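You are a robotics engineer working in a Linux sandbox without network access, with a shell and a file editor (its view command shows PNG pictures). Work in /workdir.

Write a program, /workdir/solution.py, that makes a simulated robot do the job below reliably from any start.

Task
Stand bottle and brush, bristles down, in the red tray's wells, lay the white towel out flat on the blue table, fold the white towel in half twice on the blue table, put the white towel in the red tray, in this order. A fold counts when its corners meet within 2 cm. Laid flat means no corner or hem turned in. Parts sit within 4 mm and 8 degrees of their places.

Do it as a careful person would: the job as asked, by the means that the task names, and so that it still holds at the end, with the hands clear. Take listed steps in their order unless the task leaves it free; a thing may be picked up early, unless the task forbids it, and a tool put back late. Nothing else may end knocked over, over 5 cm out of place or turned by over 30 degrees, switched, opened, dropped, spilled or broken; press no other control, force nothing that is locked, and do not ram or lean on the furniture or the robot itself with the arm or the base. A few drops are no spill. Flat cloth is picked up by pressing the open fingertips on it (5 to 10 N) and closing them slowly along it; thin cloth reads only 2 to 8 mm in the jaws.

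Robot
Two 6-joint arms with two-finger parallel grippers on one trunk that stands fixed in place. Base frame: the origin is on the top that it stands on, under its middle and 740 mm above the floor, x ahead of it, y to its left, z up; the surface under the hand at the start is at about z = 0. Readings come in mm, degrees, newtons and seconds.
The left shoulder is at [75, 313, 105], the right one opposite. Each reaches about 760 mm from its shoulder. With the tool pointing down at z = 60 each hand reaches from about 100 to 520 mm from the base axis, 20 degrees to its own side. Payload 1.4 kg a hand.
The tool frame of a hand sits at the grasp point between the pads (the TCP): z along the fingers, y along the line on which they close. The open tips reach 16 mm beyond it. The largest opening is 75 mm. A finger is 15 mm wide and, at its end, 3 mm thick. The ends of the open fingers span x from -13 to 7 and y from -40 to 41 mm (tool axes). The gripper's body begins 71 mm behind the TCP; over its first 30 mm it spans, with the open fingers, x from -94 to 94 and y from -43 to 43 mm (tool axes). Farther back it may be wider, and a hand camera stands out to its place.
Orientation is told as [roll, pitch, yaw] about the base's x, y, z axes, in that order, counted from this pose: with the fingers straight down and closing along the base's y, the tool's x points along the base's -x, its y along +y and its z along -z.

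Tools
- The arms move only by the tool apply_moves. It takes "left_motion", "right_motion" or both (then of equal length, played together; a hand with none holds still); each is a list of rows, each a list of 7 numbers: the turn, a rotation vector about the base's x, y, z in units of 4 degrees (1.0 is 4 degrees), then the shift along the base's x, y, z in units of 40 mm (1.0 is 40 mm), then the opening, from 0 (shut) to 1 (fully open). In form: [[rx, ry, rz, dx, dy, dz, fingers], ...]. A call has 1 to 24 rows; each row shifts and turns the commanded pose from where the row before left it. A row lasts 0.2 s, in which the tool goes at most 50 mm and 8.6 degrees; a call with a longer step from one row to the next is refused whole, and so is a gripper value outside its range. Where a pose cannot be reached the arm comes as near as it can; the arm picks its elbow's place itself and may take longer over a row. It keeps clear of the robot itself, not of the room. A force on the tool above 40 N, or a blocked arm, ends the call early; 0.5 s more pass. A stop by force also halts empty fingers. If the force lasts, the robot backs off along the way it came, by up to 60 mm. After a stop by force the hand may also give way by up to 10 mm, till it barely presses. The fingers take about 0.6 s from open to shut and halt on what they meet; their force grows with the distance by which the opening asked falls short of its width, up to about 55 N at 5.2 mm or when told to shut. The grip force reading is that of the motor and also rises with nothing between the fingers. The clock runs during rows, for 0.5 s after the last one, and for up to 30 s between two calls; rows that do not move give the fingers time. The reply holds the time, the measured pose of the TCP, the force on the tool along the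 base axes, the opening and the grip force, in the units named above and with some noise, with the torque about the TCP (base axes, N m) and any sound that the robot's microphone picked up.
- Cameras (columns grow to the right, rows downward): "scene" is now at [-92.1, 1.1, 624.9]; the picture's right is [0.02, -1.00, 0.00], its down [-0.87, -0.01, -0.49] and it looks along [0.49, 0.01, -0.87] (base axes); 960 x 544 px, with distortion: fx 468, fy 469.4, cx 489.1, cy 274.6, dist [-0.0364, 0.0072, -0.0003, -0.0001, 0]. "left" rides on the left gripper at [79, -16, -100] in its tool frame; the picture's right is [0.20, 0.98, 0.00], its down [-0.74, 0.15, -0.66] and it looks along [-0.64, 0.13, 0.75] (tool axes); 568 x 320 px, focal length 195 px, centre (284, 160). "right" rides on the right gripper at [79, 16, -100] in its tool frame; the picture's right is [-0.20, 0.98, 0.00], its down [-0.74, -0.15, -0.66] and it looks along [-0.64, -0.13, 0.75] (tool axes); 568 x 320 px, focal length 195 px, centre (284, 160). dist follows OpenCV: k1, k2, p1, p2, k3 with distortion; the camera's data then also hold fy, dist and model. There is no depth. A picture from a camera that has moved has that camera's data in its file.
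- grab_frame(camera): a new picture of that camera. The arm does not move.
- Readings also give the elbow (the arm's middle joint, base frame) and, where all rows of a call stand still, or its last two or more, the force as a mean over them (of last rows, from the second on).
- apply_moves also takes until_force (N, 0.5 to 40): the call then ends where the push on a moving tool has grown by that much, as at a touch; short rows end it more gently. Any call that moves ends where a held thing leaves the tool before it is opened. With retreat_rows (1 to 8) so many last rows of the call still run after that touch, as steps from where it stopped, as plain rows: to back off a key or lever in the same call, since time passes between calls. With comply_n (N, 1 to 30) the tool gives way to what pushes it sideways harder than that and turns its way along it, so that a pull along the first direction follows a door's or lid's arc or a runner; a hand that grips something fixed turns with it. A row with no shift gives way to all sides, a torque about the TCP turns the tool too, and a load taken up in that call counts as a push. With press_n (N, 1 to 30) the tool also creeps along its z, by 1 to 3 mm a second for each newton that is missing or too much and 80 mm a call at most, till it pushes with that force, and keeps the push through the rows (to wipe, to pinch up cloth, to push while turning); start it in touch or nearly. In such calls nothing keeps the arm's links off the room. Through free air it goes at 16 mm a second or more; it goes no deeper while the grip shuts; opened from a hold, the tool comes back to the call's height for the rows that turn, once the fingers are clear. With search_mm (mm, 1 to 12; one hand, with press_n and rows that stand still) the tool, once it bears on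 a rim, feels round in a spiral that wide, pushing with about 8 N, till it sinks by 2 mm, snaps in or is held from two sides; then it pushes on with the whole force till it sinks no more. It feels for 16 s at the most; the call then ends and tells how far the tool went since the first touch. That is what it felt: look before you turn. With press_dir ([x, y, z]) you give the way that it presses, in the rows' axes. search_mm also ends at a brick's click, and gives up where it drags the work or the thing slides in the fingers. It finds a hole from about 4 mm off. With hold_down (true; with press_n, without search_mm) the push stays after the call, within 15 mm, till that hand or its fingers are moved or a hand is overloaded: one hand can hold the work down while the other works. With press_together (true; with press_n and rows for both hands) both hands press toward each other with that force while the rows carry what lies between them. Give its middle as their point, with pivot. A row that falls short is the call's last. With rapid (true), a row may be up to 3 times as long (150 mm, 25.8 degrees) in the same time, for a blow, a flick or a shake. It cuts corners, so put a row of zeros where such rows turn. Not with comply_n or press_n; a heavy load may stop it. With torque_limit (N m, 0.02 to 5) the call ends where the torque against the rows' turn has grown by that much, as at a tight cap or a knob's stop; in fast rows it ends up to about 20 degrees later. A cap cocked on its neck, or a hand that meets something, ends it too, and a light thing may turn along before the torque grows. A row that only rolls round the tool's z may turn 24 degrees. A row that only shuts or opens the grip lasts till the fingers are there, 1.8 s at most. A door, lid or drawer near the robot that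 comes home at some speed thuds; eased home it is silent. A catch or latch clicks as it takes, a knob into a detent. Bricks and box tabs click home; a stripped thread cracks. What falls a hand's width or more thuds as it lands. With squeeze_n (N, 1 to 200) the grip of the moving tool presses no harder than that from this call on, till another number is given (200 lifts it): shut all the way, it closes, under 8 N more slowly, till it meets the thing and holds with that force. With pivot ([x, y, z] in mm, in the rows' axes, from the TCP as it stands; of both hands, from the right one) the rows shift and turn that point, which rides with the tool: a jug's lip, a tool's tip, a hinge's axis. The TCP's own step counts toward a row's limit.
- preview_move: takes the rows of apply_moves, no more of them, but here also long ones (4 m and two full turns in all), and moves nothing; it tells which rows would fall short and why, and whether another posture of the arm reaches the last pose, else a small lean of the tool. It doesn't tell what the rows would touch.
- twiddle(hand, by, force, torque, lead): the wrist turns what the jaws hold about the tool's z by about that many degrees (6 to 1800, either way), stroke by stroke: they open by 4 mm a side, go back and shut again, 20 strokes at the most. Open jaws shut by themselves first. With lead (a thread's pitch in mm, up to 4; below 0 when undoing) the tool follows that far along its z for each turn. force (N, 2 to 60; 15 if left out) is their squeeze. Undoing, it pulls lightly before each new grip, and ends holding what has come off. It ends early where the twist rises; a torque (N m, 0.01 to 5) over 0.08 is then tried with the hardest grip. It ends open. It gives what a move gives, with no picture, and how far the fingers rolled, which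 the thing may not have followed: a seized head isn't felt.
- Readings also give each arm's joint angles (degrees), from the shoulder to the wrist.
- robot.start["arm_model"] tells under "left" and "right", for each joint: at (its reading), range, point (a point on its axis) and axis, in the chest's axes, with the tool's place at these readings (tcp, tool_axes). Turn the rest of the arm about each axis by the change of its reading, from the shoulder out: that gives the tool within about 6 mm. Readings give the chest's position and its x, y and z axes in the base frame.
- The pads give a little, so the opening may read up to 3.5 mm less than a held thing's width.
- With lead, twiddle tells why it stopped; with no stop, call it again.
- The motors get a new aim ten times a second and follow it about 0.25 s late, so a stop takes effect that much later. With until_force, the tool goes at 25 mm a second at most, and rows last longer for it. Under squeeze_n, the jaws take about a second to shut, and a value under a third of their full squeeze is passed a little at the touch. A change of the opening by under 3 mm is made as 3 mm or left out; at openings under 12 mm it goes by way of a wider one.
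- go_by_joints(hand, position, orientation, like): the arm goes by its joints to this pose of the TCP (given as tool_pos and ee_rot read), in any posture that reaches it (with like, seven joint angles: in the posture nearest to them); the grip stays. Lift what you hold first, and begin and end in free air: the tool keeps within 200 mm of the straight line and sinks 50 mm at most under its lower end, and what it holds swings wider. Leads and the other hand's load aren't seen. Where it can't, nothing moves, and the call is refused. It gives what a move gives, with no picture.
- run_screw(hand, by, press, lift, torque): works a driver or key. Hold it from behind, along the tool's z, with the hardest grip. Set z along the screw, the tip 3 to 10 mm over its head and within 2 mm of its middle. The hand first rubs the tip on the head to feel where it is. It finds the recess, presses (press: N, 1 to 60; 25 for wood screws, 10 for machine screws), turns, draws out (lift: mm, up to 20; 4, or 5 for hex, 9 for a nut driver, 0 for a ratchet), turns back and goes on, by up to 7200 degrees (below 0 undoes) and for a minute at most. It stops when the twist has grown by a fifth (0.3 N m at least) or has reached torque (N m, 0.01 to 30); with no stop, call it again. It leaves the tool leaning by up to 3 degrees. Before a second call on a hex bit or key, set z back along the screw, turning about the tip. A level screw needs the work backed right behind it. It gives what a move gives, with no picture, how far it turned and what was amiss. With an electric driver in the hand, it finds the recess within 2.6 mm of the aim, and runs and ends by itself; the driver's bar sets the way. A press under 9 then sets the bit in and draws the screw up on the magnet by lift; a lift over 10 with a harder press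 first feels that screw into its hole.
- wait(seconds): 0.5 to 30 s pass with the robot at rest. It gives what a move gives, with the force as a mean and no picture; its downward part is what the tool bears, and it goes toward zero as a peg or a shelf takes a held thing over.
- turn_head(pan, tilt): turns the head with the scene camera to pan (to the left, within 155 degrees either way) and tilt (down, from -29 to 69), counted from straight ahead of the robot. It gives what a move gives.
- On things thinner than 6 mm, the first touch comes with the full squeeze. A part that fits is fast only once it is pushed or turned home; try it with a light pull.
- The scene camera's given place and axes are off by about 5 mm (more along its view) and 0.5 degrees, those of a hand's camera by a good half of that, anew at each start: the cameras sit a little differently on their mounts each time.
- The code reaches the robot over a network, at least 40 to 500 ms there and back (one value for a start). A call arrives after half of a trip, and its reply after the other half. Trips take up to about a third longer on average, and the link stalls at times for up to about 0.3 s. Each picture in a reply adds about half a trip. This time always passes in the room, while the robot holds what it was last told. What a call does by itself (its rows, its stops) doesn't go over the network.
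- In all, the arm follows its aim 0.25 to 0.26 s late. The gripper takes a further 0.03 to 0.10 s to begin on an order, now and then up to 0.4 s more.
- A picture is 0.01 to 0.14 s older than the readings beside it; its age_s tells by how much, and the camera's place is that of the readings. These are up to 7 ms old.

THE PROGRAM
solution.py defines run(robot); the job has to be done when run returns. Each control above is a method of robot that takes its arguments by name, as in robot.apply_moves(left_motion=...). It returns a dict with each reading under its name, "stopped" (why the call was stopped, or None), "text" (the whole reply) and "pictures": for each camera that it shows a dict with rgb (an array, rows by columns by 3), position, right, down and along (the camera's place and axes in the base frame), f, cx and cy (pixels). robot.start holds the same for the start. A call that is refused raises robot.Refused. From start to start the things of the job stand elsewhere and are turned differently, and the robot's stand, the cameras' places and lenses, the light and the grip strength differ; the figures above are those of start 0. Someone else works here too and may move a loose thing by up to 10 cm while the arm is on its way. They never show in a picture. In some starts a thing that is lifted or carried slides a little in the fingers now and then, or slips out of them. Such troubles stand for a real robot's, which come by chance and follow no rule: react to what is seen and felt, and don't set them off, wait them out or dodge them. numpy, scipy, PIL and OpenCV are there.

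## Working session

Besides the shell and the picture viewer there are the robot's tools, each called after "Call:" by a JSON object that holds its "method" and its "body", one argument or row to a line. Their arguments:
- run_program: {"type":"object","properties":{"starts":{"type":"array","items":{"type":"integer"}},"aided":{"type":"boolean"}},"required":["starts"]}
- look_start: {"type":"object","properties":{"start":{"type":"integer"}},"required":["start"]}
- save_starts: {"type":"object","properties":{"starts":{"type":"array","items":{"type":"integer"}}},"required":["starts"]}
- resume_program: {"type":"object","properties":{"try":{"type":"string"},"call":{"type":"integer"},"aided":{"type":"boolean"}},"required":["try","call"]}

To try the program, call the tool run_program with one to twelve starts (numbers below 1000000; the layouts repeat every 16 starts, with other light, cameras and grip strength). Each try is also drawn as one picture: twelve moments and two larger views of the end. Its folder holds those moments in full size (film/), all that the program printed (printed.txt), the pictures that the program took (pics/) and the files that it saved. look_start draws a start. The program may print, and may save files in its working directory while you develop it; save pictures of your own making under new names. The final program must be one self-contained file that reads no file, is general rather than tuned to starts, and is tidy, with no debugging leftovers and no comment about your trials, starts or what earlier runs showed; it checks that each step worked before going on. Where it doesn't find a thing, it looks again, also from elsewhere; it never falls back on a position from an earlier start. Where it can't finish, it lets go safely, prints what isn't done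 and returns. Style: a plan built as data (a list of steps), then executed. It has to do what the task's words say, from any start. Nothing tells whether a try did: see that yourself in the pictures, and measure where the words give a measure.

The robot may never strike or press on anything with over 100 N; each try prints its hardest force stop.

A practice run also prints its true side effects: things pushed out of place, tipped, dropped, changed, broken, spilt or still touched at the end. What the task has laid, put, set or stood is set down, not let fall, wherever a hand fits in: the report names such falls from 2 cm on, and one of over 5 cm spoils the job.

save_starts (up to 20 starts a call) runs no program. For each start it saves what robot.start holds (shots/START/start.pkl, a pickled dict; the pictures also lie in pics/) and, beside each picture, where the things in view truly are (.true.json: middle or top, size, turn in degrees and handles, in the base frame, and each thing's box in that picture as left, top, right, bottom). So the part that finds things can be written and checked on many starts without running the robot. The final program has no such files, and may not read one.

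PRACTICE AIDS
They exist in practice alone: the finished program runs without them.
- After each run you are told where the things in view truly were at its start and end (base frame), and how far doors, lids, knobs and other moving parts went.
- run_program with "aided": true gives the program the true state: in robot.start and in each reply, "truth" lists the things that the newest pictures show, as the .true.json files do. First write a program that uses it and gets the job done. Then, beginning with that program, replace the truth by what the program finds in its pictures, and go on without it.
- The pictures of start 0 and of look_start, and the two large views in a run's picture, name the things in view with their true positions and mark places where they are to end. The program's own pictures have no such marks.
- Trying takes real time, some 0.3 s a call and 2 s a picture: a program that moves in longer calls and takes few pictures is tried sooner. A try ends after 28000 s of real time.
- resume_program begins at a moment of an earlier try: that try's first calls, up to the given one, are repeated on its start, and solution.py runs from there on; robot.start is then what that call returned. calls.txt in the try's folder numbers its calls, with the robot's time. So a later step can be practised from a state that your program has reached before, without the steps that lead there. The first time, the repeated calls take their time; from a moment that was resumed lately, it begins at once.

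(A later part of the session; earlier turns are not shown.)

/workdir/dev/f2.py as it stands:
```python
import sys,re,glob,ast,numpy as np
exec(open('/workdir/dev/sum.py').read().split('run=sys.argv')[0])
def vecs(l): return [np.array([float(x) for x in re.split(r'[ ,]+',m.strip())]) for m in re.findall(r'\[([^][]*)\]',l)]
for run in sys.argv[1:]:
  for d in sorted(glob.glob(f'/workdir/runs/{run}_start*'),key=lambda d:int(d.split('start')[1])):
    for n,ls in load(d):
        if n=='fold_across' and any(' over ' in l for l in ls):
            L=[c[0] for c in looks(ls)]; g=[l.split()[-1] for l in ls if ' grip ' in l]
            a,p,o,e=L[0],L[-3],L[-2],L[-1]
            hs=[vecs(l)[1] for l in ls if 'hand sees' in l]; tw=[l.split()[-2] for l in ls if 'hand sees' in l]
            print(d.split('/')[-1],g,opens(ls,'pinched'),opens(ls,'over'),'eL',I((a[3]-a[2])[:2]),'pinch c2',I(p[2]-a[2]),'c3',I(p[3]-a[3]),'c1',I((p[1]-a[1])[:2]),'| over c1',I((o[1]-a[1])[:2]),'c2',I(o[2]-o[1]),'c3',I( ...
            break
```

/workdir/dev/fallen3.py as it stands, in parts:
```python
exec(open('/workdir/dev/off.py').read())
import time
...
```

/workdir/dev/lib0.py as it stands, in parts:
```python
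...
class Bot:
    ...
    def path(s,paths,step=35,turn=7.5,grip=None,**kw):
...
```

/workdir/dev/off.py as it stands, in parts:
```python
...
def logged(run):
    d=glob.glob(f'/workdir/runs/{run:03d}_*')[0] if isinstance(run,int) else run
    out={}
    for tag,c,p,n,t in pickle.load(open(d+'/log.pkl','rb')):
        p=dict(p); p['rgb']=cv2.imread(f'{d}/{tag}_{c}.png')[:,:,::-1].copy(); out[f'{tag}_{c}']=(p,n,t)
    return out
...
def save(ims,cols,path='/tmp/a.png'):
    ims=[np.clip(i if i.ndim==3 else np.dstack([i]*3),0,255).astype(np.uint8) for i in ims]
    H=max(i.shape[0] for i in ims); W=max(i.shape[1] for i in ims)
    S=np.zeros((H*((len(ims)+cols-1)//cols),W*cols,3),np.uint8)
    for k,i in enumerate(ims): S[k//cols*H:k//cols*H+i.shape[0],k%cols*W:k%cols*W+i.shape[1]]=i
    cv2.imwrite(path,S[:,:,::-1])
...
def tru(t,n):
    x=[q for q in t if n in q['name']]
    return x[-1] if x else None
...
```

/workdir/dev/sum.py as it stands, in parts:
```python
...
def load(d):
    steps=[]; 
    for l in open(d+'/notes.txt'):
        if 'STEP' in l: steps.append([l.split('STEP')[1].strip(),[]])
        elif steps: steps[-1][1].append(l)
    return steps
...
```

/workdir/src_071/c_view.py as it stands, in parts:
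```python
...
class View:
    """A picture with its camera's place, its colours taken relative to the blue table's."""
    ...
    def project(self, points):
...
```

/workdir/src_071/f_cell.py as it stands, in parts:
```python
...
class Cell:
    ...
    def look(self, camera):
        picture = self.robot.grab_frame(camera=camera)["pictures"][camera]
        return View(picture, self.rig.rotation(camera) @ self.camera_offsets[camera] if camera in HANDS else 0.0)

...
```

```bash
cd /workdir; cat dev/final.sh dev/mk2.sh dev/mk.sh; cat dev/p4.py dev/p14.py dev/dbg2.py; cat dev/sum.py dev/sttrace.py dev/f2data.py dev/off.py; ls dev
```

```text
#!/bin/bash
cd /workdir; python3 - <<'P'
import glob,re
s='\n\n\n'.join(open(f).read().strip('\n') for f in sorted(glob.glob('src/[a-z]_*.py')))
s='\n'.join(l for l in s.split('\n') if not l.endswith('#D')).rstrip('\n')+'\n'
s=re.sub(r'\n{4,}','\n\n\n',s)
open('solution.py','w').write(s)
P
python3 -m pyflakes solution.py; python3 -c "import ast;ast.parse(open('solution.py').read())"; grep -n "NOTE\|SHOW\|_WATCH\|VAR\b\|look('" solution.py; wc solution.py; awk 'length>125' solution.py; date
#!/bin/bash
# debug build without extra pictures
cd /workdir; cat src/[a-z]_*.py | sed -E "/#D\$/{s/; cell\.look\('[a-z]+'\)//g; /^ *cell\.look\('[a-z]+'\)  #D/d; /with suppress\(Trouble\): NOTE/d}" > solution.py; cat dev/dbg2.py dev/$1.py >> solution.py; python3 -c "import ast;ast.parse(open('solution.py').read())"; grep -n "look('" solution.py; date
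#!/bin/bash
cd /workdir; cat src/[a-z]_*.py dev/dbg2.py dev/$1.py > solution.py; python3 -m pyflakes solution.py 2>/dev/null | head; python3 -c "import ast;ast.parse(open('solution.py').read())"; date

def _corners(rig):
    t=rig.now.get('truth'); t=t if isinstance(t,list) else t['things']
    return np.array([x for x in t if 'towel' in x['name']][0]['own_corners'],float)
_VARS={
 'low': [(-180,125,30),(-80,135,30),(-20,108,30),(20,75,15),(42,46,0)],
 'mid': [(-180,150,30),(-90,190,30),(-45,172,30),(-5,125,30),(25,78,15),(42,46,0)],
 'hang':[(-240,190,25),(-200,255,15),(-140,255,10),(-125,215,15),(-88,178,25),(-30,125,30),(18,80,15),(42,46,0)],
 'high':[(-220,175,25),(-150,222,20),(-100,215,20),(-65,180,25),(-20,128,30),(20,80,15),(42,46,0)],
}
def stow_exp(cell):
    rig, towel = cell.rig, survey_towel(cell)
    c=_corners(rig); o=[1,0,3,2] if c[1,2]<c[0,2] else [0,1,2,3]
    first=c[o]-c[o[0]]
    def rec(tag):
        c=_corners(rig)[o]; d=c-c[0]-first
        NOTE('VAR',tag,np.round(d[1:,:2]).astype(int).tolist(),'tail',np.round(cell.from_tray(c[0])[:2]).astype(int).tolist(),'z',np.round(c[:,2]).astype(int).tolist(),'o',rig.opening('left'))
    crease = towel.edge((sum(towel.near.values()) + sum(towel.far.values())) / 4, towel.left)
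    scoop_crease(cell, towel, crease)
    rig.lift_off(["left"]); SHOW('crease', ['left'])
    still_holding(rig, ["left"]); rec('grip')
    def poses(*stations):
        return [(cell.in_tray([0, y, z]) + cell.tray_shift, pointing(facing(0), heading(-90), tilt)) for y, z, tilt in stations]
    lifted = rig.position("left") + [0, 25, 28], pointing(rig.rotation("left"), heading(90), 13)
    carry(rig, {"left": [lifted] + poses((-280, 85, 35))}, 14)
    names=['hang','mid','high','low']; k=VAR[0]%3; names=names[k:3]+names[:k]+['low']; names=names+names[:3]
    for i,name in enumerate(names):
        rec('pre')
        carry(rig, {"left": poses(*_VARS[name])}, 14); rec(name)
        carry(rig, {"left": poses((57,46,-9))}, 10); rec(name+'+'); cell.look('scene')
        if i==len(names)-1: break
        carry(rig, {"left": poses((30,80,10),(-40,170,20),(-90,255,15),(-330,255,25),(-400,215,35),(-360,170,35),(-310,115,35),(-260,85,35))}, 22)
    rig.fingers(["left"], 36)
    rig.shift(["left"], [0, -25, 90], pace=15); rec('end')
PLAN[-1]=PLAN[-1]._replace(act=stow_exp,tries=2)
stow_exp.__name__='stow_towel'

# ---- development hooks
import pickle as _pk, builtins as _bi
np.set_printoptions(suppress=True, precision=1, linewidth=200)
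_LOG=[]; _F=[None]; _RIG=[None]
def NOTE(*a):
    if _F[0] is None: _F[0]=open('notes.txt','w')
    _bi.print(f"{_RIG[0].now['clock']:6.1f}",*a,file=_F[0],flush=True)
def SHOW(tag,hs=HANDS):
    n=_RIG[0].now
    NOTE(tag,*[f"{h[0].upper()} {n[h+'_tool_pos']} {n[h+'_ee_rot']} F{n[h+'_contact_force']} o{n[h+'_opening']} g{n[h+'_finger_force']}" for h in hs],(n['stopped'] or '')[:60],*[v for k,v in n.items() if 'reach' in k])
def _look(self,camera):
    r=self.robot.grab_frame(camera=camera); p=r['pictures'][camera]
    t=r.get('truth'); t=t if isinstance(t,list) or t is None else t['things']
    tag=f'{len(_LOG):03d}'
    cv2.imwrite(f'{tag}_{camera}.png',p['rgb'][:,:,::-1])
    q={k:v for k,v in p.items() if k!='rgb'}
    if camera in HANDS: q['position']=np.array(q['position'])+self.rig.rotation(camera) @ self.camera_offsets[camera]
    _LOG.append((tag,camera,q,{k:v for k,v in self.rig.now.items() if k not in('pictures','text')},t))
    _pk.dump(_LOG,open('log.pkl','wb'))
    self.truth=t; o=''
    for x in t or []:
        if 'towel' in x['name'] and _WATCH[0]=='towel': o+=f" {np.array(x['own_corners']).astype(int).tolist()} top {x['top_z']} open {x['lies_open']}"
        elif _WATCH[0] in x['name']: o+=f" {x['centre']} yaw {x.get('yaw')} tilt {x.get('tilt')}"
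    NOTE('look',tag,camera,o)
    return View(dict(q,rgb=p['rgb']))
_WATCH=['bottle']
Cell.look=_look
_init=Rig.__init__
VAR=[0]
def _init2(self,robot): _init(self,robot); _RIG[0]=self; VAR[0]=int(np.asarray(robot.start['pictures']['scene']['rgb'],np.int64).sum()%997 if 'scene' in robot.start.get('pictures',{}) else 0)
Rig.__init__=_init2
_play=Rig.play
def _play2(self,steps,**k):
    ok=_play(self,steps,**k)
    if not ok: SHOW('CUT',list(steps))
    return ok
Rig.play=_play2
def _truth_line(r):
    t=r.get('truth'); t=t if isinstance(t,list) or t is None else t['things']; o=''
    for x in t or []:
        if 'towel' in x['name'] and _WATCH[0]=='towel': o+=f" {np.array(x['own_corners']).astype(int).tolist()} top {x['top_z']}"
        elif _WATCH[0] in x['name']: o+=f" {x['centre']} yaw {x.get('yaw')} tilt {x.get('tilt')}"
        if x['name']=='red tray' and 'centre' in x: o+=f" tray {x['centre'][:2]}"
    return o
_T=[None]
def _play3(self,steps,**k):
    ok=_play2(self,steps,**k); n=self.now
    if _T[0] is None: _T[0]=open('trace.txt','w')
    _bi.print(f"{n['clock']:6.1f}",*[f"{h[0].upper()} {n[h+'_tool_pos']} {n[h+'_ee_rot']} o{n[h+'_opening']}" for h in steps],'rows',len(next(iter(steps.values()))),k or '',_truth_line(n),file=_T[0],flush=True)
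    return ok
Rig.play=_play3
import sys,re,glob,ast,numpy as np
np.set_printoptions(suppress=True,precision=0,linewidth=200)
def I(v): return ','.join(str(int(round(x))) for x in np.ravel(v))
def load(d):
    steps=[]; 
    for l in open(d+'/notes.txt'):
        if 'STEP' in l: steps.append([l.split('STEP')[1].strip(),[]])
        elif steps: steps[-1][1].append(l)
    return steps
def cs(l):
    m=re.search(r'(\[\[.*\]\]) top (\S+) open (\S+)',l)
    return (np.array(ast.literal_eval(m.group(1)),float),float(m.group(2)),float(m.group(3))) if m else None
def looks(ls): return [cs(l) for l in ls if ' scene' in l and cs(l)]
def spread(c): return max(np.hypot(*(a-b)[:2]) for a in c for b in c)
def opens(ls,tag): return [x for l in ls if tag in l for x in re.findall(r' o(\d\S*)',l)]
run=sys.argv[1]; want=sys.argv[2] if len(sys.argv)>2 else 'flat,f1,f2'
for d in sorted(glob.glob(f'/workdir/runs/{run}_start*'),key=lambda d:int(d.split('start')[1])):
    st=load(d); o=[d.split('start')[1].rjust(3)]
    for k,(n,ls) in enumerate(st):
        if n in('<lambda>','end') or not looks(ls): continue
        c,top,op=looks(ls)[-1]
        if 'flat' in want and n=='flatten_towel':
            ar=[l.split()[-2:] for l in ls if ' flat ' in l]
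            o.append(f"{'lay' if any('laid' in l for l in ls) else 'smo' if any('slid' in l for l in ls) else '???'} {'/'.join(opens(ls,'laid'))} open{op} {ar[0][0][0] if ar else ''} top{top:.0f} nr{I(c[0,:2])} nl{I(c[3,:2])}|")
        if 'f1' in want and n=='fold_away' and any(' over ' in l for l in ls):
            L=looks(ls); ov=L[-2][0]; lean=re.findall(r'\[[^]]*\]',[l for l in ls if ' over' in l][0])[1]
            o.append(f"F1 o{'/'.join(opens(ls,'over'))} over L{I(ov[3]-ov[2])} R{I(ov[0]-ov[1])} => L({I(c[3]-c[2])}) R({I(c[0]-c[1])}) bot L{I((c-ov)[2,:2])} R{I((c-ov)[1,:2])} lean {I(ast.literal_eval(lean)[:2])}|")
        if 'f2' in want and n=='draw_strip': o.append(f"D L({I((c[3]-c[2])[:2])}) R({I((c[0]-c[1])[:2])}) c2 {I(c[2,:2])} c1 {I(c[1,:2])}|")
        if 'f2' in want and n in('fold_across','stow_towel'):
            o.append(''.join(l.split()[1][0]+l.split()[2]+' ' for l in ls if l.split()[1] in('grip','top','beyond'))+f"{'F2' if 'fold' in n else 'ST'} o{'/'.join(opens(ls,'pinched')+opens(ls,'crease'))} c0({I((c[0]-c[1])[:2])}) c2({I((c[2]-c[1])[:2])}) c3({I((c[3]-c[1])[:2])}) S{spread(c):.0f}"+(f" c1 {I(c[1])}" if 'stow' in n else '')+'|')
    pr=open(d+'/printed.txt').read().strip().replace('\n','; ')
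    print(' '.join(o),pr[:300] if 'f2' in want else '')
import sys,re,glob,ast,numpy as np
# per call of the stow: shift of the top pair against the bottom pair, and of the bottom corner
for run in sys.argv[1:]:
  for d in sorted(glob.glob(f'/workdir/runs/{run}_start*'),key=lambda d:int(d.split('start')[1])):
    try: notes=open(d+'/notes.txt').read().split('\n'); tr=open(d+'/trace.txt').read().split('\n')
    except FileNotFoundError: continue
    t0=[float(l.split()[0]) for l in notes if 'STEP stow' in l]
    if not t0: continue
    out=[]; base=None
    for l in tr:
        m=re.search(r'(\[\[.*\]\]) top (\S+)',l)
        if not m or float(l.split()[0])<t0[0] or ' L ' not in l: continue
        c=np.array(ast.literal_eval(m.group(1)),float); p=ast.literal_eval(re.search(r'L (\[[^]]*\])',l).group(1)); o=float(re.search(r' o(\S+)',l).group(1))
        rel=((c[2]+c[3]-c[0]-c[1])/2)[:2]; bot=((c[0]+c[1])/2)[:2]
        if base is None: base=rel,bot
        out.append(f"{(rel-base[0])[1]:.0f}" + (f"[b{(bot-base[1])[1]:.0f} d{p[1]-bot[1]:.0f} z{p[2]:.0f} t{float(m.group(2)):.0f} o{o:.0f}]" if (o<20 and out and 'o' not in ''.join(out)) else ''))
    print(run,d.split('start')[1],' '.join(out))
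import sys,re,glob,ast,itertools,numpy as np
np.set_printoptions(suppress=True,precision=1,linewidth=200)
def cs(l):
    m=re.search(r'(\[\[.*\]\]) top (\S+)',l)
    return np.array(ast.literal_eval(m.group(1)),float) if m else None
def steps(d):
    S=[]
    for l in open(d+'/notes.txt'):
        if 'STEP' in l: S.append([l.split('STEP')[1].strip(),[]])
        elif S: S[-1][1].append(l)
    return S
def sp(c): return max(np.hypot(*(p-q)[:2]) for p,q in itertools.combinations(c,2))
def cases(runs):
  for run in runs:
    for d in sorted(glob.glob(f'/workdir/runs/{run}_start*'),key=lambda d:int(d.split('start')[1])):
        S=steps(d); f2=[ls for n,ls in S if n=='fold_across']
        if len(f2)!=1 or not any(' over ' in l for l in f2[0]): continue
        L=[cs(l) for l in f2[0] if ' scene' in l and cs(l) is not None]
        if not L: continue
        a,b=L[0],L[-1]; o=[1,0,3,2] if a[1][2]<a[0][2] else [0,1,2,3]
        st=[ls for n,ls in S if n=='stow_towel']; E=None
        if len(st)==1 and run!='073':
            E=[cs(l) for l in st[0] if ' scene' in l and cs(l) is not None][-1][o]
        yield run,d,a[o],b[o],E,f2[0],o
if __name__=='__main__':
    rng=np.random.default_rng(0); R=[]; shifts=[]
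    C=list(cases(sys.argv[1:]))
    shifts=[(E-E[0]-(b-b[0]))[:,:2] for *_,a,b,E,ls,o in C if E is not None]
    for run,d,a,b,E,ls,o in C:
        r=(b-b[0])[:,:2]; R.append(r)
        print(run,d.split('start')[1].rjust(3),'before R',(a[1]-a[0])[:2],'L',(a[2]-a[3])[:2],'after R',r[1],'L',r[2]-r[3],'gain',(r[2]-r[3])[1]+(a[2]-a[3])[1],'z',b[:,2],'S',round(sp(r)),'own',round(np.hypot(*(r[2]-r[3]))))
    top=np.array([0,0,1,1])[:,None]
    for sig in (0,2,3,4,5):
        best=[]
        for ox in (-3,-2,0):
          for oy in (-4,-2,0):
            f=[]
            for r in R:
                c=r-top*((r[2]+r[3]-r[0]-r[1])/2-[ox,oy])
                for _ in range(60):
                    q=c+top*rng.normal(0,sig,2); f.append((sp(q)>20,sp(q+shifts[rng.integers(len(shifts))])>20))
            f=np.array(f); best.append((f.any(1).mean().round(3),f.mean(0).round(3).tolist(),ox,oy))
        print(sig,min(best))
import sys,pickle,json,glob,os
NOTE=print
for f in sorted(os.path.basename(x)[:-3] for x in glob.glob('/workdir/src/[a-y]_*.py')):
    if os.path.exists(f'/workdir/src/{f}.py'): exec(open(f'/workdir/src/{f}.py').read())
np.set_printoptions(suppress=True, precision=1, linewidth=200)
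def logged(run):
    d=glob.glob(f'/workdir/runs/{run:03d}_*')[0] if isinstance(run,int) else run
    out={}
    for tag,c,p,n,t in pickle.load(open(d+'/log.pkl','rb')):
        p=dict(p); p['rgb']=cv2.imread(f'{d}/{tag}_{c}.png')[:,:,::-1].copy(); out[f'{tag}_{c}']=(p,n,t)
    return out
def shot(s):
    d=pickle.load(open(f'/workdir/shots/{s}/start.pkl','rb'))
    return d,json.load(open(f'/workdir/shots/{s}/pics/000_scene.true.json'))['things']
def save(ims,cols,path='/tmp/a.png'):
    ims=[np.clip(i if i.ndim==3 else np.dstack([i]*3),0,255).astype(np.uint8) for i in ims]
    H=max(i.shape[0] for i in ims); W=max(i.shape[1] for i in ims)
    S=np.zeros((H*((len(ims)+cols-1)//cols),W*cols,3),np.uint8)
    for k,i in enumerate(ims): S[k//cols*H:k//cols*H+i.shape[0],k%cols*W:k%cols*W+i.shape[1]]=i
    cv2.imwrite(path,S[:,:,::-1])
def overlay(view,items,box=None,k=2):
    im=cv2.resize(view.rgb,None,fx=k,fy=k,interpolation=cv2.INTER_CUBIC).copy()
    for shape,p,R in items:
        for q in (view.project(shape.edges(view,p,R)[0])+.5)*k-.5:
            if abs(q).max()<1e4: im[int(np.clip(round(q[1]),0,im.shape[0]-1)),int(np.clip(round(q[0]),0,im.shape[1]-1))]=(255,255,0)
    return im if box is None else im[box[1]*k:box[3]*k,box[0]*k:box[2]*k]
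def tru(t,n):
    x=[q for q in t if n in q['name']]
    return x[-1] if x else None
def hand(n,h='left'):
    return np.array(n[h+'_tool_pos'],float),Rotation.from_euler('xyz',n[h+'_ee_rot'],degrees=True).as_matrix()@FINGERS_DOWN
callat.py
chk.py
dbg.py
dbg2.py
e1.py
e10.py
e11.py
e12.py
e13.py
e14.py
e15.py
e2.py
e3.py
e4.py
e5.py
e6.py
e7.py
e8.py
e9.py
f1.py
f1hand.py
f1reg.py
f1reg2.py
f2.py
f2data.py
f2hand.py
f2opt.py
f2pic.py
f2r.sh
f2reg.py
fallen.py
fallen2.py
fallen3.py
final.sh
fv.py
fvpic.py
grips.py
kin.py
lastscenes.py
lay.py
laypic.py
lib0.py
low.py
low2.py
low3.py
lying.py
mk.sh
mk2.sh
off.py
ov1.py
ov2.py
p1.py
p10.py
p11.py
p12.py
p13.py
p14.py
p2.py
p3.py
p4.py
p5.py
p6.py
p7.py
p8.py
p9.py
pr.py
pr2.py
pr3.py
pr4.py
pres.py
pv.py
pv2.py
rep.sh
sag.py
seq.py
sheet.py
st.py
stow.py
sttrace.py
sum.py
tray.py
trayfit.py
traymv.py
x.py
zoom.py
```

```bash
cd /workdir; ls runs | cut -d_ -f1 | sort | uniq -c | awk '{printf "%s:%s ",$2,$1}'; echo; for r in $(ls runs | cut -d_ -f1 | sort -u); do n=$(grep -l -A3 " over R" runs/${r}_*/notes.txt 2>/dev/null | xargs -r grep -h -A3 " over R" | grep -c "look.*scene"); [ "$n" != 0 ] && echo -n "$r:$n "; done; echo; cat dev/f2pic.py; cat dev/f2r.sh; d=$(ls -d runs/049_* | head -1); sed -n '/STEP fold_across/,/STEP stow/p' $d/notes.txt | cut -c1-220
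```

```text
002:1 003:1 004:1 005:1 006:1 007:1 008:1 009:1 010:1 011:1 012:1 013:1 014:1 015:1 016:1 017:1 018:1 019:1 020:1 021:6 022:12 023:8 024:6 025:5 026:5 027:10 028:6 029:10 030:10 031:12 032:10 035:1 036:12 037:6 038:1 039:1 040:1 041:1 042:1 043:12 044:12 045:1 046:1 047:12 048:12 049:12 050:12 051:6 052:10 053:1 054:1 055:1 056:1 057:1 058:1 059:1 060:1 061:1 062:1 063:1 064:1 065:1 066:1 067:1 068:1 069:1 070:1 071:12 072:12 073:12 
026:4 027:9 029:15 030:9 031:11 036:10 043:12 044:10 045:1 046:1 047:11 048:9 049:12 051:4 071:12 073:11 
exec(open('dev/off.py').read())
exec(open('/workdir/dev/f2.py').read().split('for run in')[0])
ims=[]
step=sys.argv[2]; idx=int(sys.argv[3])
for run in sys.argv[4:]:
  for d in sorted(glob.glob(f'/workdir/runs/{run}_start*'),key=lambda d:int(d.split('start')[1])):
    LG=logged(d); st=[l for n,l in load(d) if n==step]
    if not st: continue
    tags=[l.split()[2]+'_scene' for l in st[0] if ' look ' in l and ' scene' in l]
    p,n,t=LG[tags[idx]]; v=View(p); c=looks(st[0])[idx][0]; m=c.mean(0)
    g=grid([165,m[1]-40],[385,m[1]+250],1.35,10).transpose(1,0,2)[::-1,::-1]
    im=np.dstack([sample(v.rgb[...,j],v.project(g)) for j in range(3)]); im=np.ascontiguousarray(np.clip((im/np.percentile(im,90))**2*230,0,255))
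    cv2.putText(im,d.split('/')[-1].replace('start',''),(3,14),0,.5,(255,255,0),1); ims.append(im)
h=min(i.shape[0] for i in ims); w=min(i.shape[1] for i in ims)
save([i[:h,:w] for i in ims],int(sys.argv[1]))
for d in "$@"; do echo $d; awk '/STEP fold_across/,/STEP (stow|end)/' runs/${d}_*/notes.txt | grep -E "look.*scene|beyond|CUT|pinched" | sed -n '3,$p' | cut -c8-120; done
 379.1 STEP fold_across
 379.1 look 057 scene  [[323, -443, 9], [323, -438, 4], [343, -18, 3], [341, -26, 13]] top 19.0 open 0.53
 387.6 look 058 right  [[323, -443, 9], [323, -438, 4], [343, -18, 3], [341, -26, 13]] top 19.0 open 0.53
 387.6 hand sees right [ 206.4 -431.     0. ] [-10.9   2.4   0. ] -2 0.86
 393.8 look 059 right  [[323, -443, 9], [323, -438, 4], [343, -18, 3], [341, -26, 13]] top 19.0 open 0.53
 393.8 dry 10.5 [ 0.7 -0.4 -0.9]
 400.7 look 060 right  [[323, -443, 9], [323, -438, 4], [343, -18, 3], [341, -26, 13]] top 19.0 open 0.53
 400.7 hand sees right [221.   -2.1   0. ] [-4.6 -6.4  0. ] 2 0.97
 404.2 look 061 scene  [[323, -443, 9], [323, -438, 4], [343, -18, 3], [341, -26, 13]] top 19.0 open 0.53
 404.2 still there 0.0
 404.2 look 062 right  [[323, -443, 9], [323, -438, 4], [343, -18, 3], [341, -26, 13]] top 19.0 open 0.53
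 404.2 hand sees right [275.9 -13.9   0. ] [ 5.  -0.7  0. ] 4 0.98
 413.1 pressed R [273.2, -17.6, 22.8] [-9.0, 0.3, 1.9] F[1.9, 2.9, 7.1] o41.7 g0.1 
 418.8 pinched R [269.3, -34.0, 31.1] [-8.8, 1.4, 2.3] F[-1.8, -1.3, -1.0] o4.2 g56.1 
 418.8 held [ -3.9 -21.3  15.2]
 418.8 look 063 scene  [[326, -435, 9], [326, -430, 4], [325, -18, 3], [328, -22, 9]] top 30.0 open 0.51
 427.2 short R [247.9, -410.5, 72.0] [36.3, -1.0, -8.0] F[-1.9, 2.1, 0.1] o3.9 g55.9 
 427.2 look 064 scene  [[326, -435, 9], [326, -430, 4], [314, -405, 71], [316, -420, 64]] top 71.0 open 0.26
 427.2 look 065 right  [[326, -435, 9], [326, -430, 4], [314, -405, 71], [316, -420, 64]] top 71.0 open 0.26
 432.5 look 066 right  [[325, -441, 8], [326, -436, 4], [305, -432, 43], [310, -447, 25]] top 43.0 open 0.27
 432.5 beyond 10.5
 432.5 over R [244.4, -431.5, 38.2] [39.4, 4.7, -9.1] F[1.5, -2.8, 0.7] o3.9 g55.2 
 432.5 tips [ 248.  -421.8   25.6] [ 248.7 -422.3   26. ]
 432.5 look 067 right  [[325, -441, 8], [326, -436, 4], [305, -432, 43], [310, -447, 25]] top 43.0 open 0.27
 432.5 look 068 scene  [[325, -441, 8], [326, -436, 4], [305, -432, 43], [310, -447, 25]] top 43.0 open 0.27
 442.7 look 069 scene  [[325, -440, 7], [326, -436, 3], [316, -440, 24], [313, -448, 14]] top 33.0 open 0.27
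 442.7 size [212.4 216.3] [158.2 148.1]
 442.7 STEP stow_towel
```

```bash
cd /workdir; cat > dev/ovpic.py <<'E'
exec(open('/workdir/dev/off.py').read())
import re,ast
def steps(d):
    S=[]
    for l in open(d+'/notes.txt'):
        if 'STEP' in l: S.append([l.split('STEP')[1].strip(),[]])
        elif S: S[-1][1].append(l)
    return S
def over_cases(runs):
  for run in runs:
    for d in sorted(glob.glob(f'/workdir/runs/{run}_start*'),key=lambda d:int(d.split('start')[1])):
        if not os.path.exists(d+'/log.pkl'): continue
        f2=[ls for n,ls in steps(d) if n=='fold_across']
        if not f2: continue
        ls=f2[0]; k=[i for i,l in enumerate(ls) if ' over R' in l]
        if not k: continue
        tags=lambda L,c:[l.split()[2]+'_'+c for l in L if ' look ' in l and l.split()[3]==c]
        bef,aft=tags(ls[:k[0]],'scene'),tags(ls[k[0]:],'scene')
        if len(aft)<2: continue
        LG=logged(d); cs=lambda tag:np.array(tru(LG[tag][2],'towel')['own_corners'],float)
        a=cs(bef[0]); o=[1,0,3,2] if a[1][2]<a[0][2] else [0,1,2,3]
        yield dict(name=d.split('/')[-1].replace('start',''),LG=LG,first=bef[0],over=aft[0],after=aft[1],hand=(tags(ls[k[0]:],'right') or [None])[0],a=a[o],c=cs(aft[0])[o],b=cs(aft[1])[o],ls=ls)
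if __name__=='__main__':
    ims=[]
    for C in over_cases(sys.argv[1:]):
        for tag,c in ((C['over'],C['c']),(C['after'],C['b'])):
            v=View(C['LG'][tag][0]); m=v.project(C['a'][0]+[-50,30,0]).astype(int)
            k=3; box=(m[0]-55,m[1]-50,m[0]+45,m[1]+50)
            im=cv2.resize(C['LG'][tag][0]['rgb'][box[1]:box[3],box[0]:box[2]],None,fx=k,fy=k,interpolation=cv2.INTER_CUBIC)
            im=np.ascontiguousarray(np.clip((im/np.percentile(im,97))**1.5*240,0,255).astype(np.uint8))
            cv2.putText(im,C['name']+str(np.round(c[2]-c[0]).astype(int))+str(np.round(c[3]-c[0]).astype(int)),(3,14),0,.4,(255,255,0),1); ims.append(im)
        if len(ims)>=18: break
    save(ims,6)
E
python3 dev/ovpic.py 049; grep -A4 " over R" runs/071_start*/notes.txt | head -12 | cut -c1-200
```

```text
runs/071_start140/notes.txt: 378.2 over R [260.7, -430.2, 39.2] [39.4, 4.8, -8.4] F[0.6, 0.7, 1.2] o4.5 g32.6 
runs/071_start140/notes.txt- 378.2 tips [ 264.1 -420.4   26.6] [ 264.  -419.9   26. ]
runs/071_start140/notes.txt- 382.2 CHECK fold the towel in half again
runs/071_start140/notes.txt- 387.0 look 042 scene  [[324, -441, 8], [328, -437, 3], [320, -438, 23], [324, -443, 14]] top 38.0 open 0.27
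runs/071_start140/notes.txt- 387.0 size [217.1 218.7] [157.  135.2]
--
runs/071_start141/notes.txt: 305.3 over R [262.7, -424.4, 38.7] [39.8, 7.0, -10.2] F[-1.3, 1.9, 1.4] o4.3 g35.5 
runs/071_start141/notes.txt- 305.3 tips [ 266.  -414.6   26.1] [ 265.7 -415.4   26. ]
runs/071_start141/notes.txt- 309.4 CHECK fold the towel in half again
runs/071_start141/notes.txt- 313.9 look 042 scene  [[335, -429, 8], [336, -426, 3], [323, -432, 20], [330, -435, 10]] top 34.0 open 0.28
runs/071_start141/notes.txt- 313.9 size [205.1 214. ] [156.4 138.5]
--
```

View /tmp/a.png

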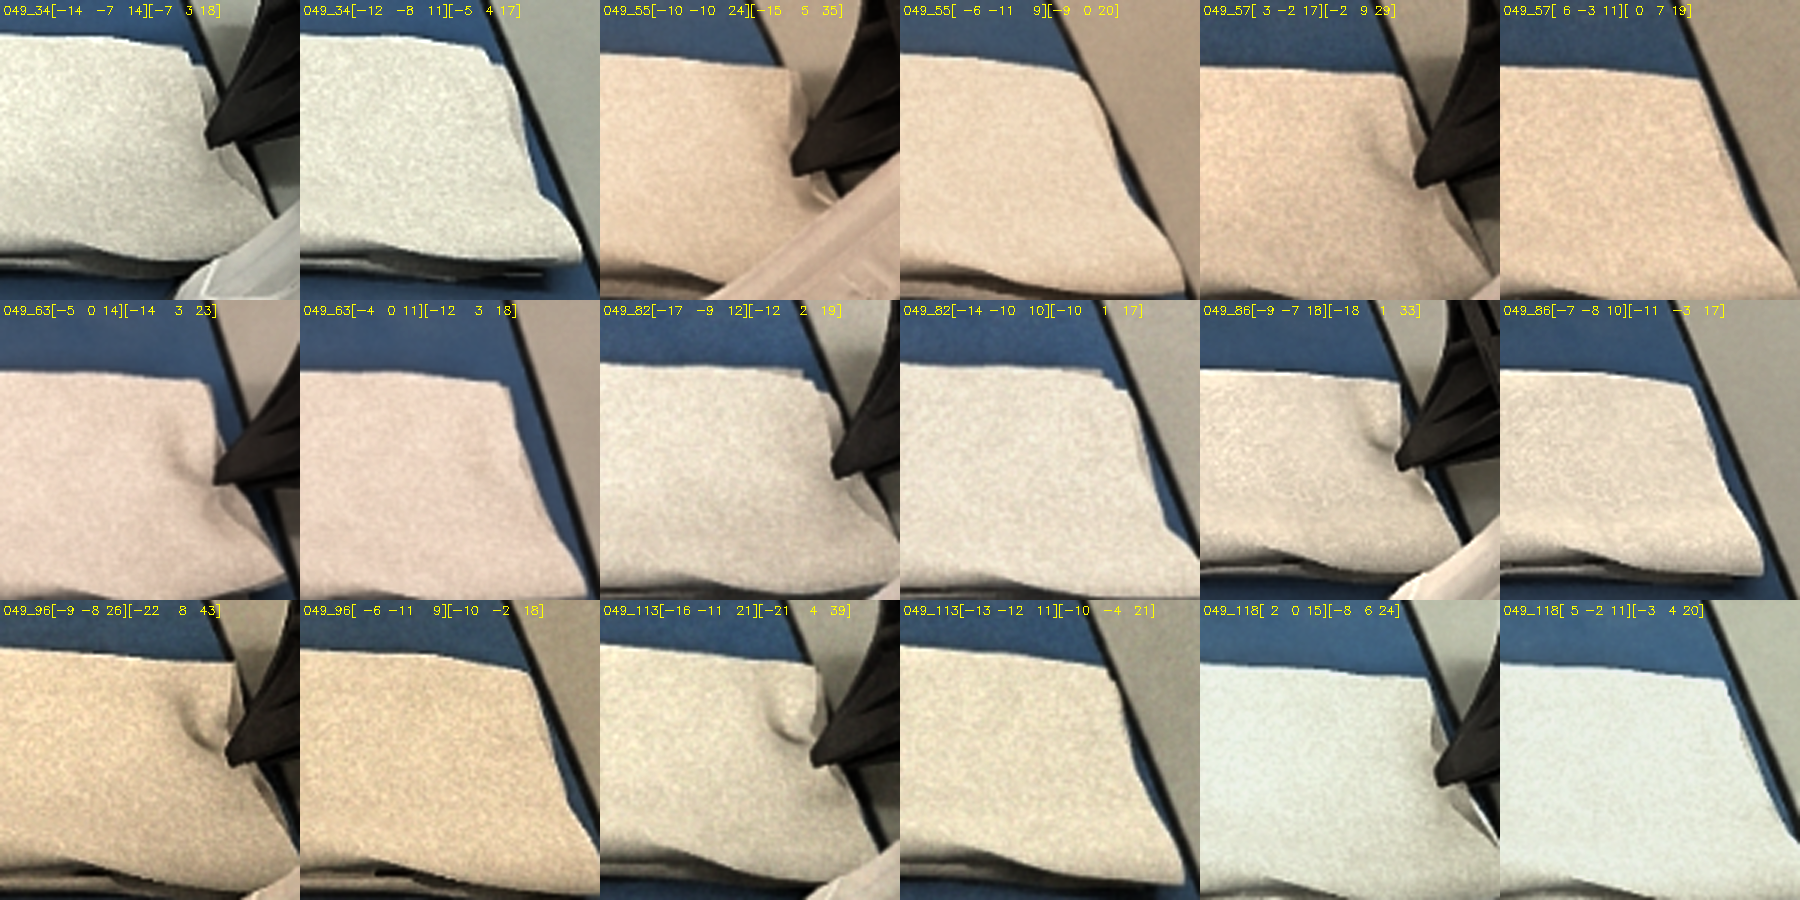

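```bash
cd /workdir; ls -lt --time-style=+%H:%M dev/p*.py | awk '{print $5,$6,$7}' | head -20; for f in 8 9 10 11 12 13; do echo "== p$f"; head -c 1500 dev/p$f.py; done; for s in src_028 src_036 src_047 src_051; do echo "== $s"; grep -h -A2 "def stow_towel" $s/*.py; done; python3 -c "
import json
for x in json.load(open('shots/0/pics/000_scene.true.json'))['things']:
    if 'tray' in x['name']: print(x)"
```

```text
2175 02:07 dev/p14.py
271 00:10 dev/p13.py
282 00:10 dev/p12.py
235 00:10 dev/pres.py
13 22:43 dev/p11.py
490 20:51 dev/p9.py
208 20:05 dev/p10.py
1876 19:40 dev/p8.py
673 18:54 dev/p7.py
810 18:22 dev/p6.py
1508 18:10 dev/pr4.py
695 18:09 dev/pv2.py
1693 18:08 dev/pv.py
4736 16:34 dev/p5.py
1201 16:33 dev/pr3.py
1323 16:32 dev/pr2.py
1604 16:32 dev/pr.py
0 15:47 dev/p4.py
2369 14:42 dev/p3.py
744 14:26 dev/p2.py
== p8
VAR={
'swing':(SWING,46),
'sw+old':(((138,158),(212,78),(260,42),(310,34)),16),
'sw+peel':(((85,262),(115,258),(160,205),(210,150),(260,90),(300,50),(335,36)),20),
'sw+peel2':(((70,280),(115,272),(160,215),(210,155),(260,95),(300,52),(335,36)),20),
'sw+drag':(((105,255),(150,215),(205,155),(260,90),(300,50),(335,36)),20),
'drag':(((60,330),(0,325),(10,298),(50,283),(100,265),(140,235),(200,165),(255,95),(295,52),(330,36)),20),
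'drag2':(((60,330),(0,325),(5,285),(45,270),(105,255),(150,215),(205,155),(260,90),(300,50),(335,36)),20),
'peel':(((60,330),(0,325),(10,290),(45,240),(85,262),(115,258),(160,205),(210,150),(260,90),(300,50),(335,36)),20),
'old':(((0,325),(14,300),(57,250),(138,158),(212,78),(260,42),(310,34)),16),
}
def run(robot):
    rig=Rig(robot); _WATCH[0]='towel'
    cell=Cell.__new__(Cell); cell.robot,cell.rig=robot,rig
    rig.gap={h:0.0 for h in HANDS}
    top={h:rig.position(h) for h in HANDS}
    hung={'left':np.array([180,top['left'][1],325.]),'right':np.array([185,top['right'][1],325.])}
    def go(st,pace): rig.move({h:[(at_height(hung[h]+[x,0,0],z),facing(-90)) for x,z in st] for h in HANDS},pace=pace)
    def state():
        cell.look('scene'); c=np.array([x for x in cell.truth if 'towel' in x['name']][0]['own_corners']); return c
    c=state(); o=np.argsort(-c[:,2]); t=sorted(o[:2],key=lambda i:-c[i,1]); b=sorted(o[2:],key=lambda i:-c[i,1])
    for name in ['sw+peel','sw+peel2','sw+drag','sw+old']*3:
        st,pace=VAR[name]; t0=rig.now['clock']; nam== p9
FROM=5
def run(robot):
    cell=Cell.__new__(Cell); cell.robot,cell.rig=robot,Rig(robot); cell.table=cell.tray=cell.head=cell.towel_was=None
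    rig=cell.rig; _WATCH[0]='towel'
    cell.tray_shift=np.array([5.,-3,0]); cell.camera_offsets={h:camera_offset(View(robot.grab_frame(camera=h)['pictures'][h]),rig.position(h),rig.rotation(h),rig.opening(h)) for h in HANDS}
    for step in PLAN[FROM:TO]:
        print(step.name,carry_out(cell,step))
    NOTE('STEP end'); cell.look('scene')
TO=6
== p10
def run(robot):
    cell=Cell.__new__(Cell); cell.robot,cell.rig=robot,Rig(robot)
    let_go(cell); print(cell.rig.position('left'),cell.rig.now['left_ee_rot']); cell.park(); print(cell.rig.position('left'))
== p11

PLAN[2:]=[]
== p12

_cinit=Cell.__init__
def _cinit2(self,robot):
    pics=robot.start.setdefault('pictures',{})
    for h in HANDS:
        if h not in pics: pics[h]=robot.grab_frame(camera=h)['pictures'][h]
    _cinit(self,robot)
Cell.__init__=_cinit2
PLAN[1:]=[]; PLAN[0]=PLAN[0]._replace(tries=2)
== p13

_cinit=Cell.__init__
def _cinit2(self,robot):
    pics=robot.start.setdefault('pictures',{})
    for h in HANDS:
        if h not in pics: pics[h]=robot.grab_frame(camera=h)['pictures'][h]
    _cinit(self,robot)
Cell.__init__=_cinit2
PLAN[:]=[PLAN[1]._replace(tries=2)]
== src_028
def stow_towel(cell, tilt=63, drag=35):
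    """Take the packet by its crease and draw it over the rim into the tray."""
    rig, towel, gap = cell.rig, survey_towel(cell), 54
== src_036
def stow_towel(cell):
    """Take the packet by its crease and draw it over the rim into the tray."""
    rig, towel, gap = cell.rig, survey_towel(cell), 54
== src_047
def stow_towel(cell):
    """Take the packet by its crease and draw it over the rim into the tray, until its open end is inside too."""
    rig, towel = cell.rig, survey_towel(cell)
== src_051
def stow_towel(cell):
    """Take the packet by its crease and draw it over the rim into the tray, until its open end is inside too."""
    rig, towel = cell.rig, survey_towel(cell)
{'name': 'red tray', 'top': [265.0, 168.0, 4.0], 'size': [256.0, 192.0], 'yaw': 90.0}
{'name': 'red tray', 'centre': [265.0, 200.0, 18.0], 'size': [330.0, 200.0, 35.0], 'yaw': 90.0, 'tilt': 0, 'foot_top_z': [0.0, 35.0], 'box': [228, 200, 469, 328]}
```

```bash
cd /workdir; python3 dev/sttrace.py 071 050 049 | cut -c1-150; python3 dev/sum.py 071 f2 | cut -c1-260; cat dev/callat.py dev/pres.py
```

```text
071 140 0 0 0 0 0 0 0 0 0 5[b1 d196 z37 t36 o7] 6 6 5 2 8 8 8 7 7 7
071 141 0 0 0 0 0 0 0 0 0 0[b2 d187 z34 t35 o9] 1 1 0 -4 0 4 4 4 4 4
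071 142 0 0 0 0 0 0 0 0 0 1[b0 d201 z41 t38 o8] 1 1 -2 2 2 2 2 2 2
071 143 0 0 0 0 0 0 0 0 0 0 0 -0 0[b0 d185 z32 t41 o8] 0 0 1 5 4 4 4 4 4
071 144 0 0 0 0 0 0 0 0 0 0 0 1[b0 d194 z30 t34 o8] 1 0 -2 4 3 4 4 4 4
071 145 0 0 0 1 1 1 1 0 0 1 1 0 0 1[b-10 d184 z41 t37 o9] 1 2 2 5 20 21 21 20 20 20
071 146 0 0 0 0 0 0 0 0 0 0 0[b0 d198 z27 t34 o8] 0 0 -2 0 2 0 0 0 0
071 147 0 0 0 0 0 0 0 0 0 2[b3 d198 z55 t37 o6] 2 0 8 8 8 7 7 7
071 148 0 0 0 0 0 0 0 0 0 0[b0 d193 z36 t38 o9] 0 2 2 6 6 6 6 6 6
071 149 0 0 0 0 0 0 0 0 0 0[b0 d203 z35 t41 o8] 1 0 0 -2 0 4 4 4 4 4
071 150 0 0 0 0 0 0 0 0 0 0[b0 d190 z28 t34 o9] 1 0 -4 -2 0 -0 0 0 0
071 151 0 0 0 0 0 0 0 0 0 2[b1 d187 z34 t36 o8] 2 2 2 -2 0 2 2 2 2 2
140 D L(0,-14) R(-6,-3) c2 341,-18 c1 327,-439| F2 o4.9 c0(-4,-4) c2(-8,-1) c3(-4,-6) S8| ST o7.3 c0(-5,-5) c2(3,9) c3(-2,-3) S16 c1 339,74,7| 
141 D L(9,-15) R(-3,-3) c2 332,-12 c1 335,-432| F2 o4.3 c0(-1,-3) c2(-13,-6) c3(-6,-9) S14| ST o8.6 c0(-2,-8) c2(-7,-7) c3(-1,-6) S10 c1 350,98,7| 
142 D L(0,-11) R(-1,-6) c2 344,35 c1 331,-387| F2 o3.8 c0(-1,-6) c2(-2,7) c3(3,2) S13| ST o8.1 c0(-1,-9) c2(0,6) c3(3,4) S15 c1 338,129,7| 
143 D L(-1,-14) R(-10,-5) c2 344,82 c1 337,-338| F2 o3.8 c0(-9,-6) c2(-8,4) c3(-4,3) S11| ST o8.0 c0(-10,-5) c2(-2,8) c3(-4,9) S15 c1 341,172,7| lay the towel out flat: the towel is not in the fingers
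144 D L(0,-13) R(-3,-4) c2 343,-14 c1 326,-434| F2 o5.9 c0(-1,-5) c2(-1,-2) c3(0,-7) S7| ST o7.7 c0(-2,-8) c2(3,-2) c3(3,-3) S8 c1 338,91,7| 
145 D L(-10,-10) R(-5,0) c2 339,-28 c1 330,-447| F2 o4.1 c0(-4,-2) c2(-5,-2) c3(-15,-11) S19| ST o9.2 c0(-3,13) c2(4,27) c3(-15,15) S27 c1 319,58,7| 
146 D L(-1,-5) R(2,-4) c2 343,-19 c1 329,-437| F2 o4.3 c0(5,-5) c2(-4,-2) c3(-5,-11) S12| ST o8.2 c0(-1,-9) c2(-5,-3) c3(-9,-13) S16 c1 345,81,7| fold the towel in half: a hand was stopped while it carried the towel; fold the towel in half: an arm was stopped 
147 D L(-4,-11) R(-3,-1) c2 348,-13 c1 332,-435| F2 o4.3 c0(-1,-2) c2(-2,-7) c3(-8,-16) S18| ST o6.5 c0(0,-5) c2(9,-2) c3(2,-10) S11 c1 337,110,7| 
148 D L(-6,-10) R(-5,-1) c2 348,-19 c1 331,-438| F2 o7.3 c0(-4,-1) c2(-9,1) c3(-13,-6) S14| ST o9.1 c0(-3,-1) c2(-1,8) c3(-12,0) S14 c1 329,70,10| 
149 D L(-8,-7) R(3,0) c2 340,-68 c1 324,-486| F2 o8.0 c0(5,-1) c2(-6,6) c3(-9,-2) S14| ST o7.7 c0(3,-1) c2(1,10) c3(-6,1) S11 c1 330,13,7| 
150 D L(2,-16) R(-4,-5) c2 338,-11 c1 329,-433| F2 o4.2 c0(-2,-6) c2(-4,-4) c3(-2,-8) S8| ST o9.0 c0(-5,-8) c2(-3,-7) c3(-4,-7) S9 c1 343,84,7| 
151 D L(-2,-1) R(1,0) c2 351,-125 c1 330,-544| F2 o5.6 c0(1,0) c2(-1,7) c3(-6,-11) S19| ST o8.4 c0(2,-1) c2(2,7) c3(-1,-7) S14 c1 330,-22,7| 
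import sys,re
run,step=sys.argv[1:3]
for s in sys.argv[3:]:
    d=f'/workdir/runs/{run}_start{s}'
    t=[float(l.split()[0]) for l in open(d+'/notes.txt') if 'STEP '+step in l][0]
    L=open(d+'/calls.txt').read().split('\n')
    print(s,t,[l[:60] for l in L if re.match(r'\s*\d+',l) and abs(float(re.findall(r'[\d.]+',l)[1])-t)<1.6])

_cinit=Cell.__init__
def _cinit2(self,robot):
    pics=robot.start.setdefault('pictures',{})
    for h in HANDS:
        if h not in pics: pics[h]=robot.grab_frame(camera=h)['pictures'][h]
    _cinit(self,robot)
Cell.__init__=_cinit2
```

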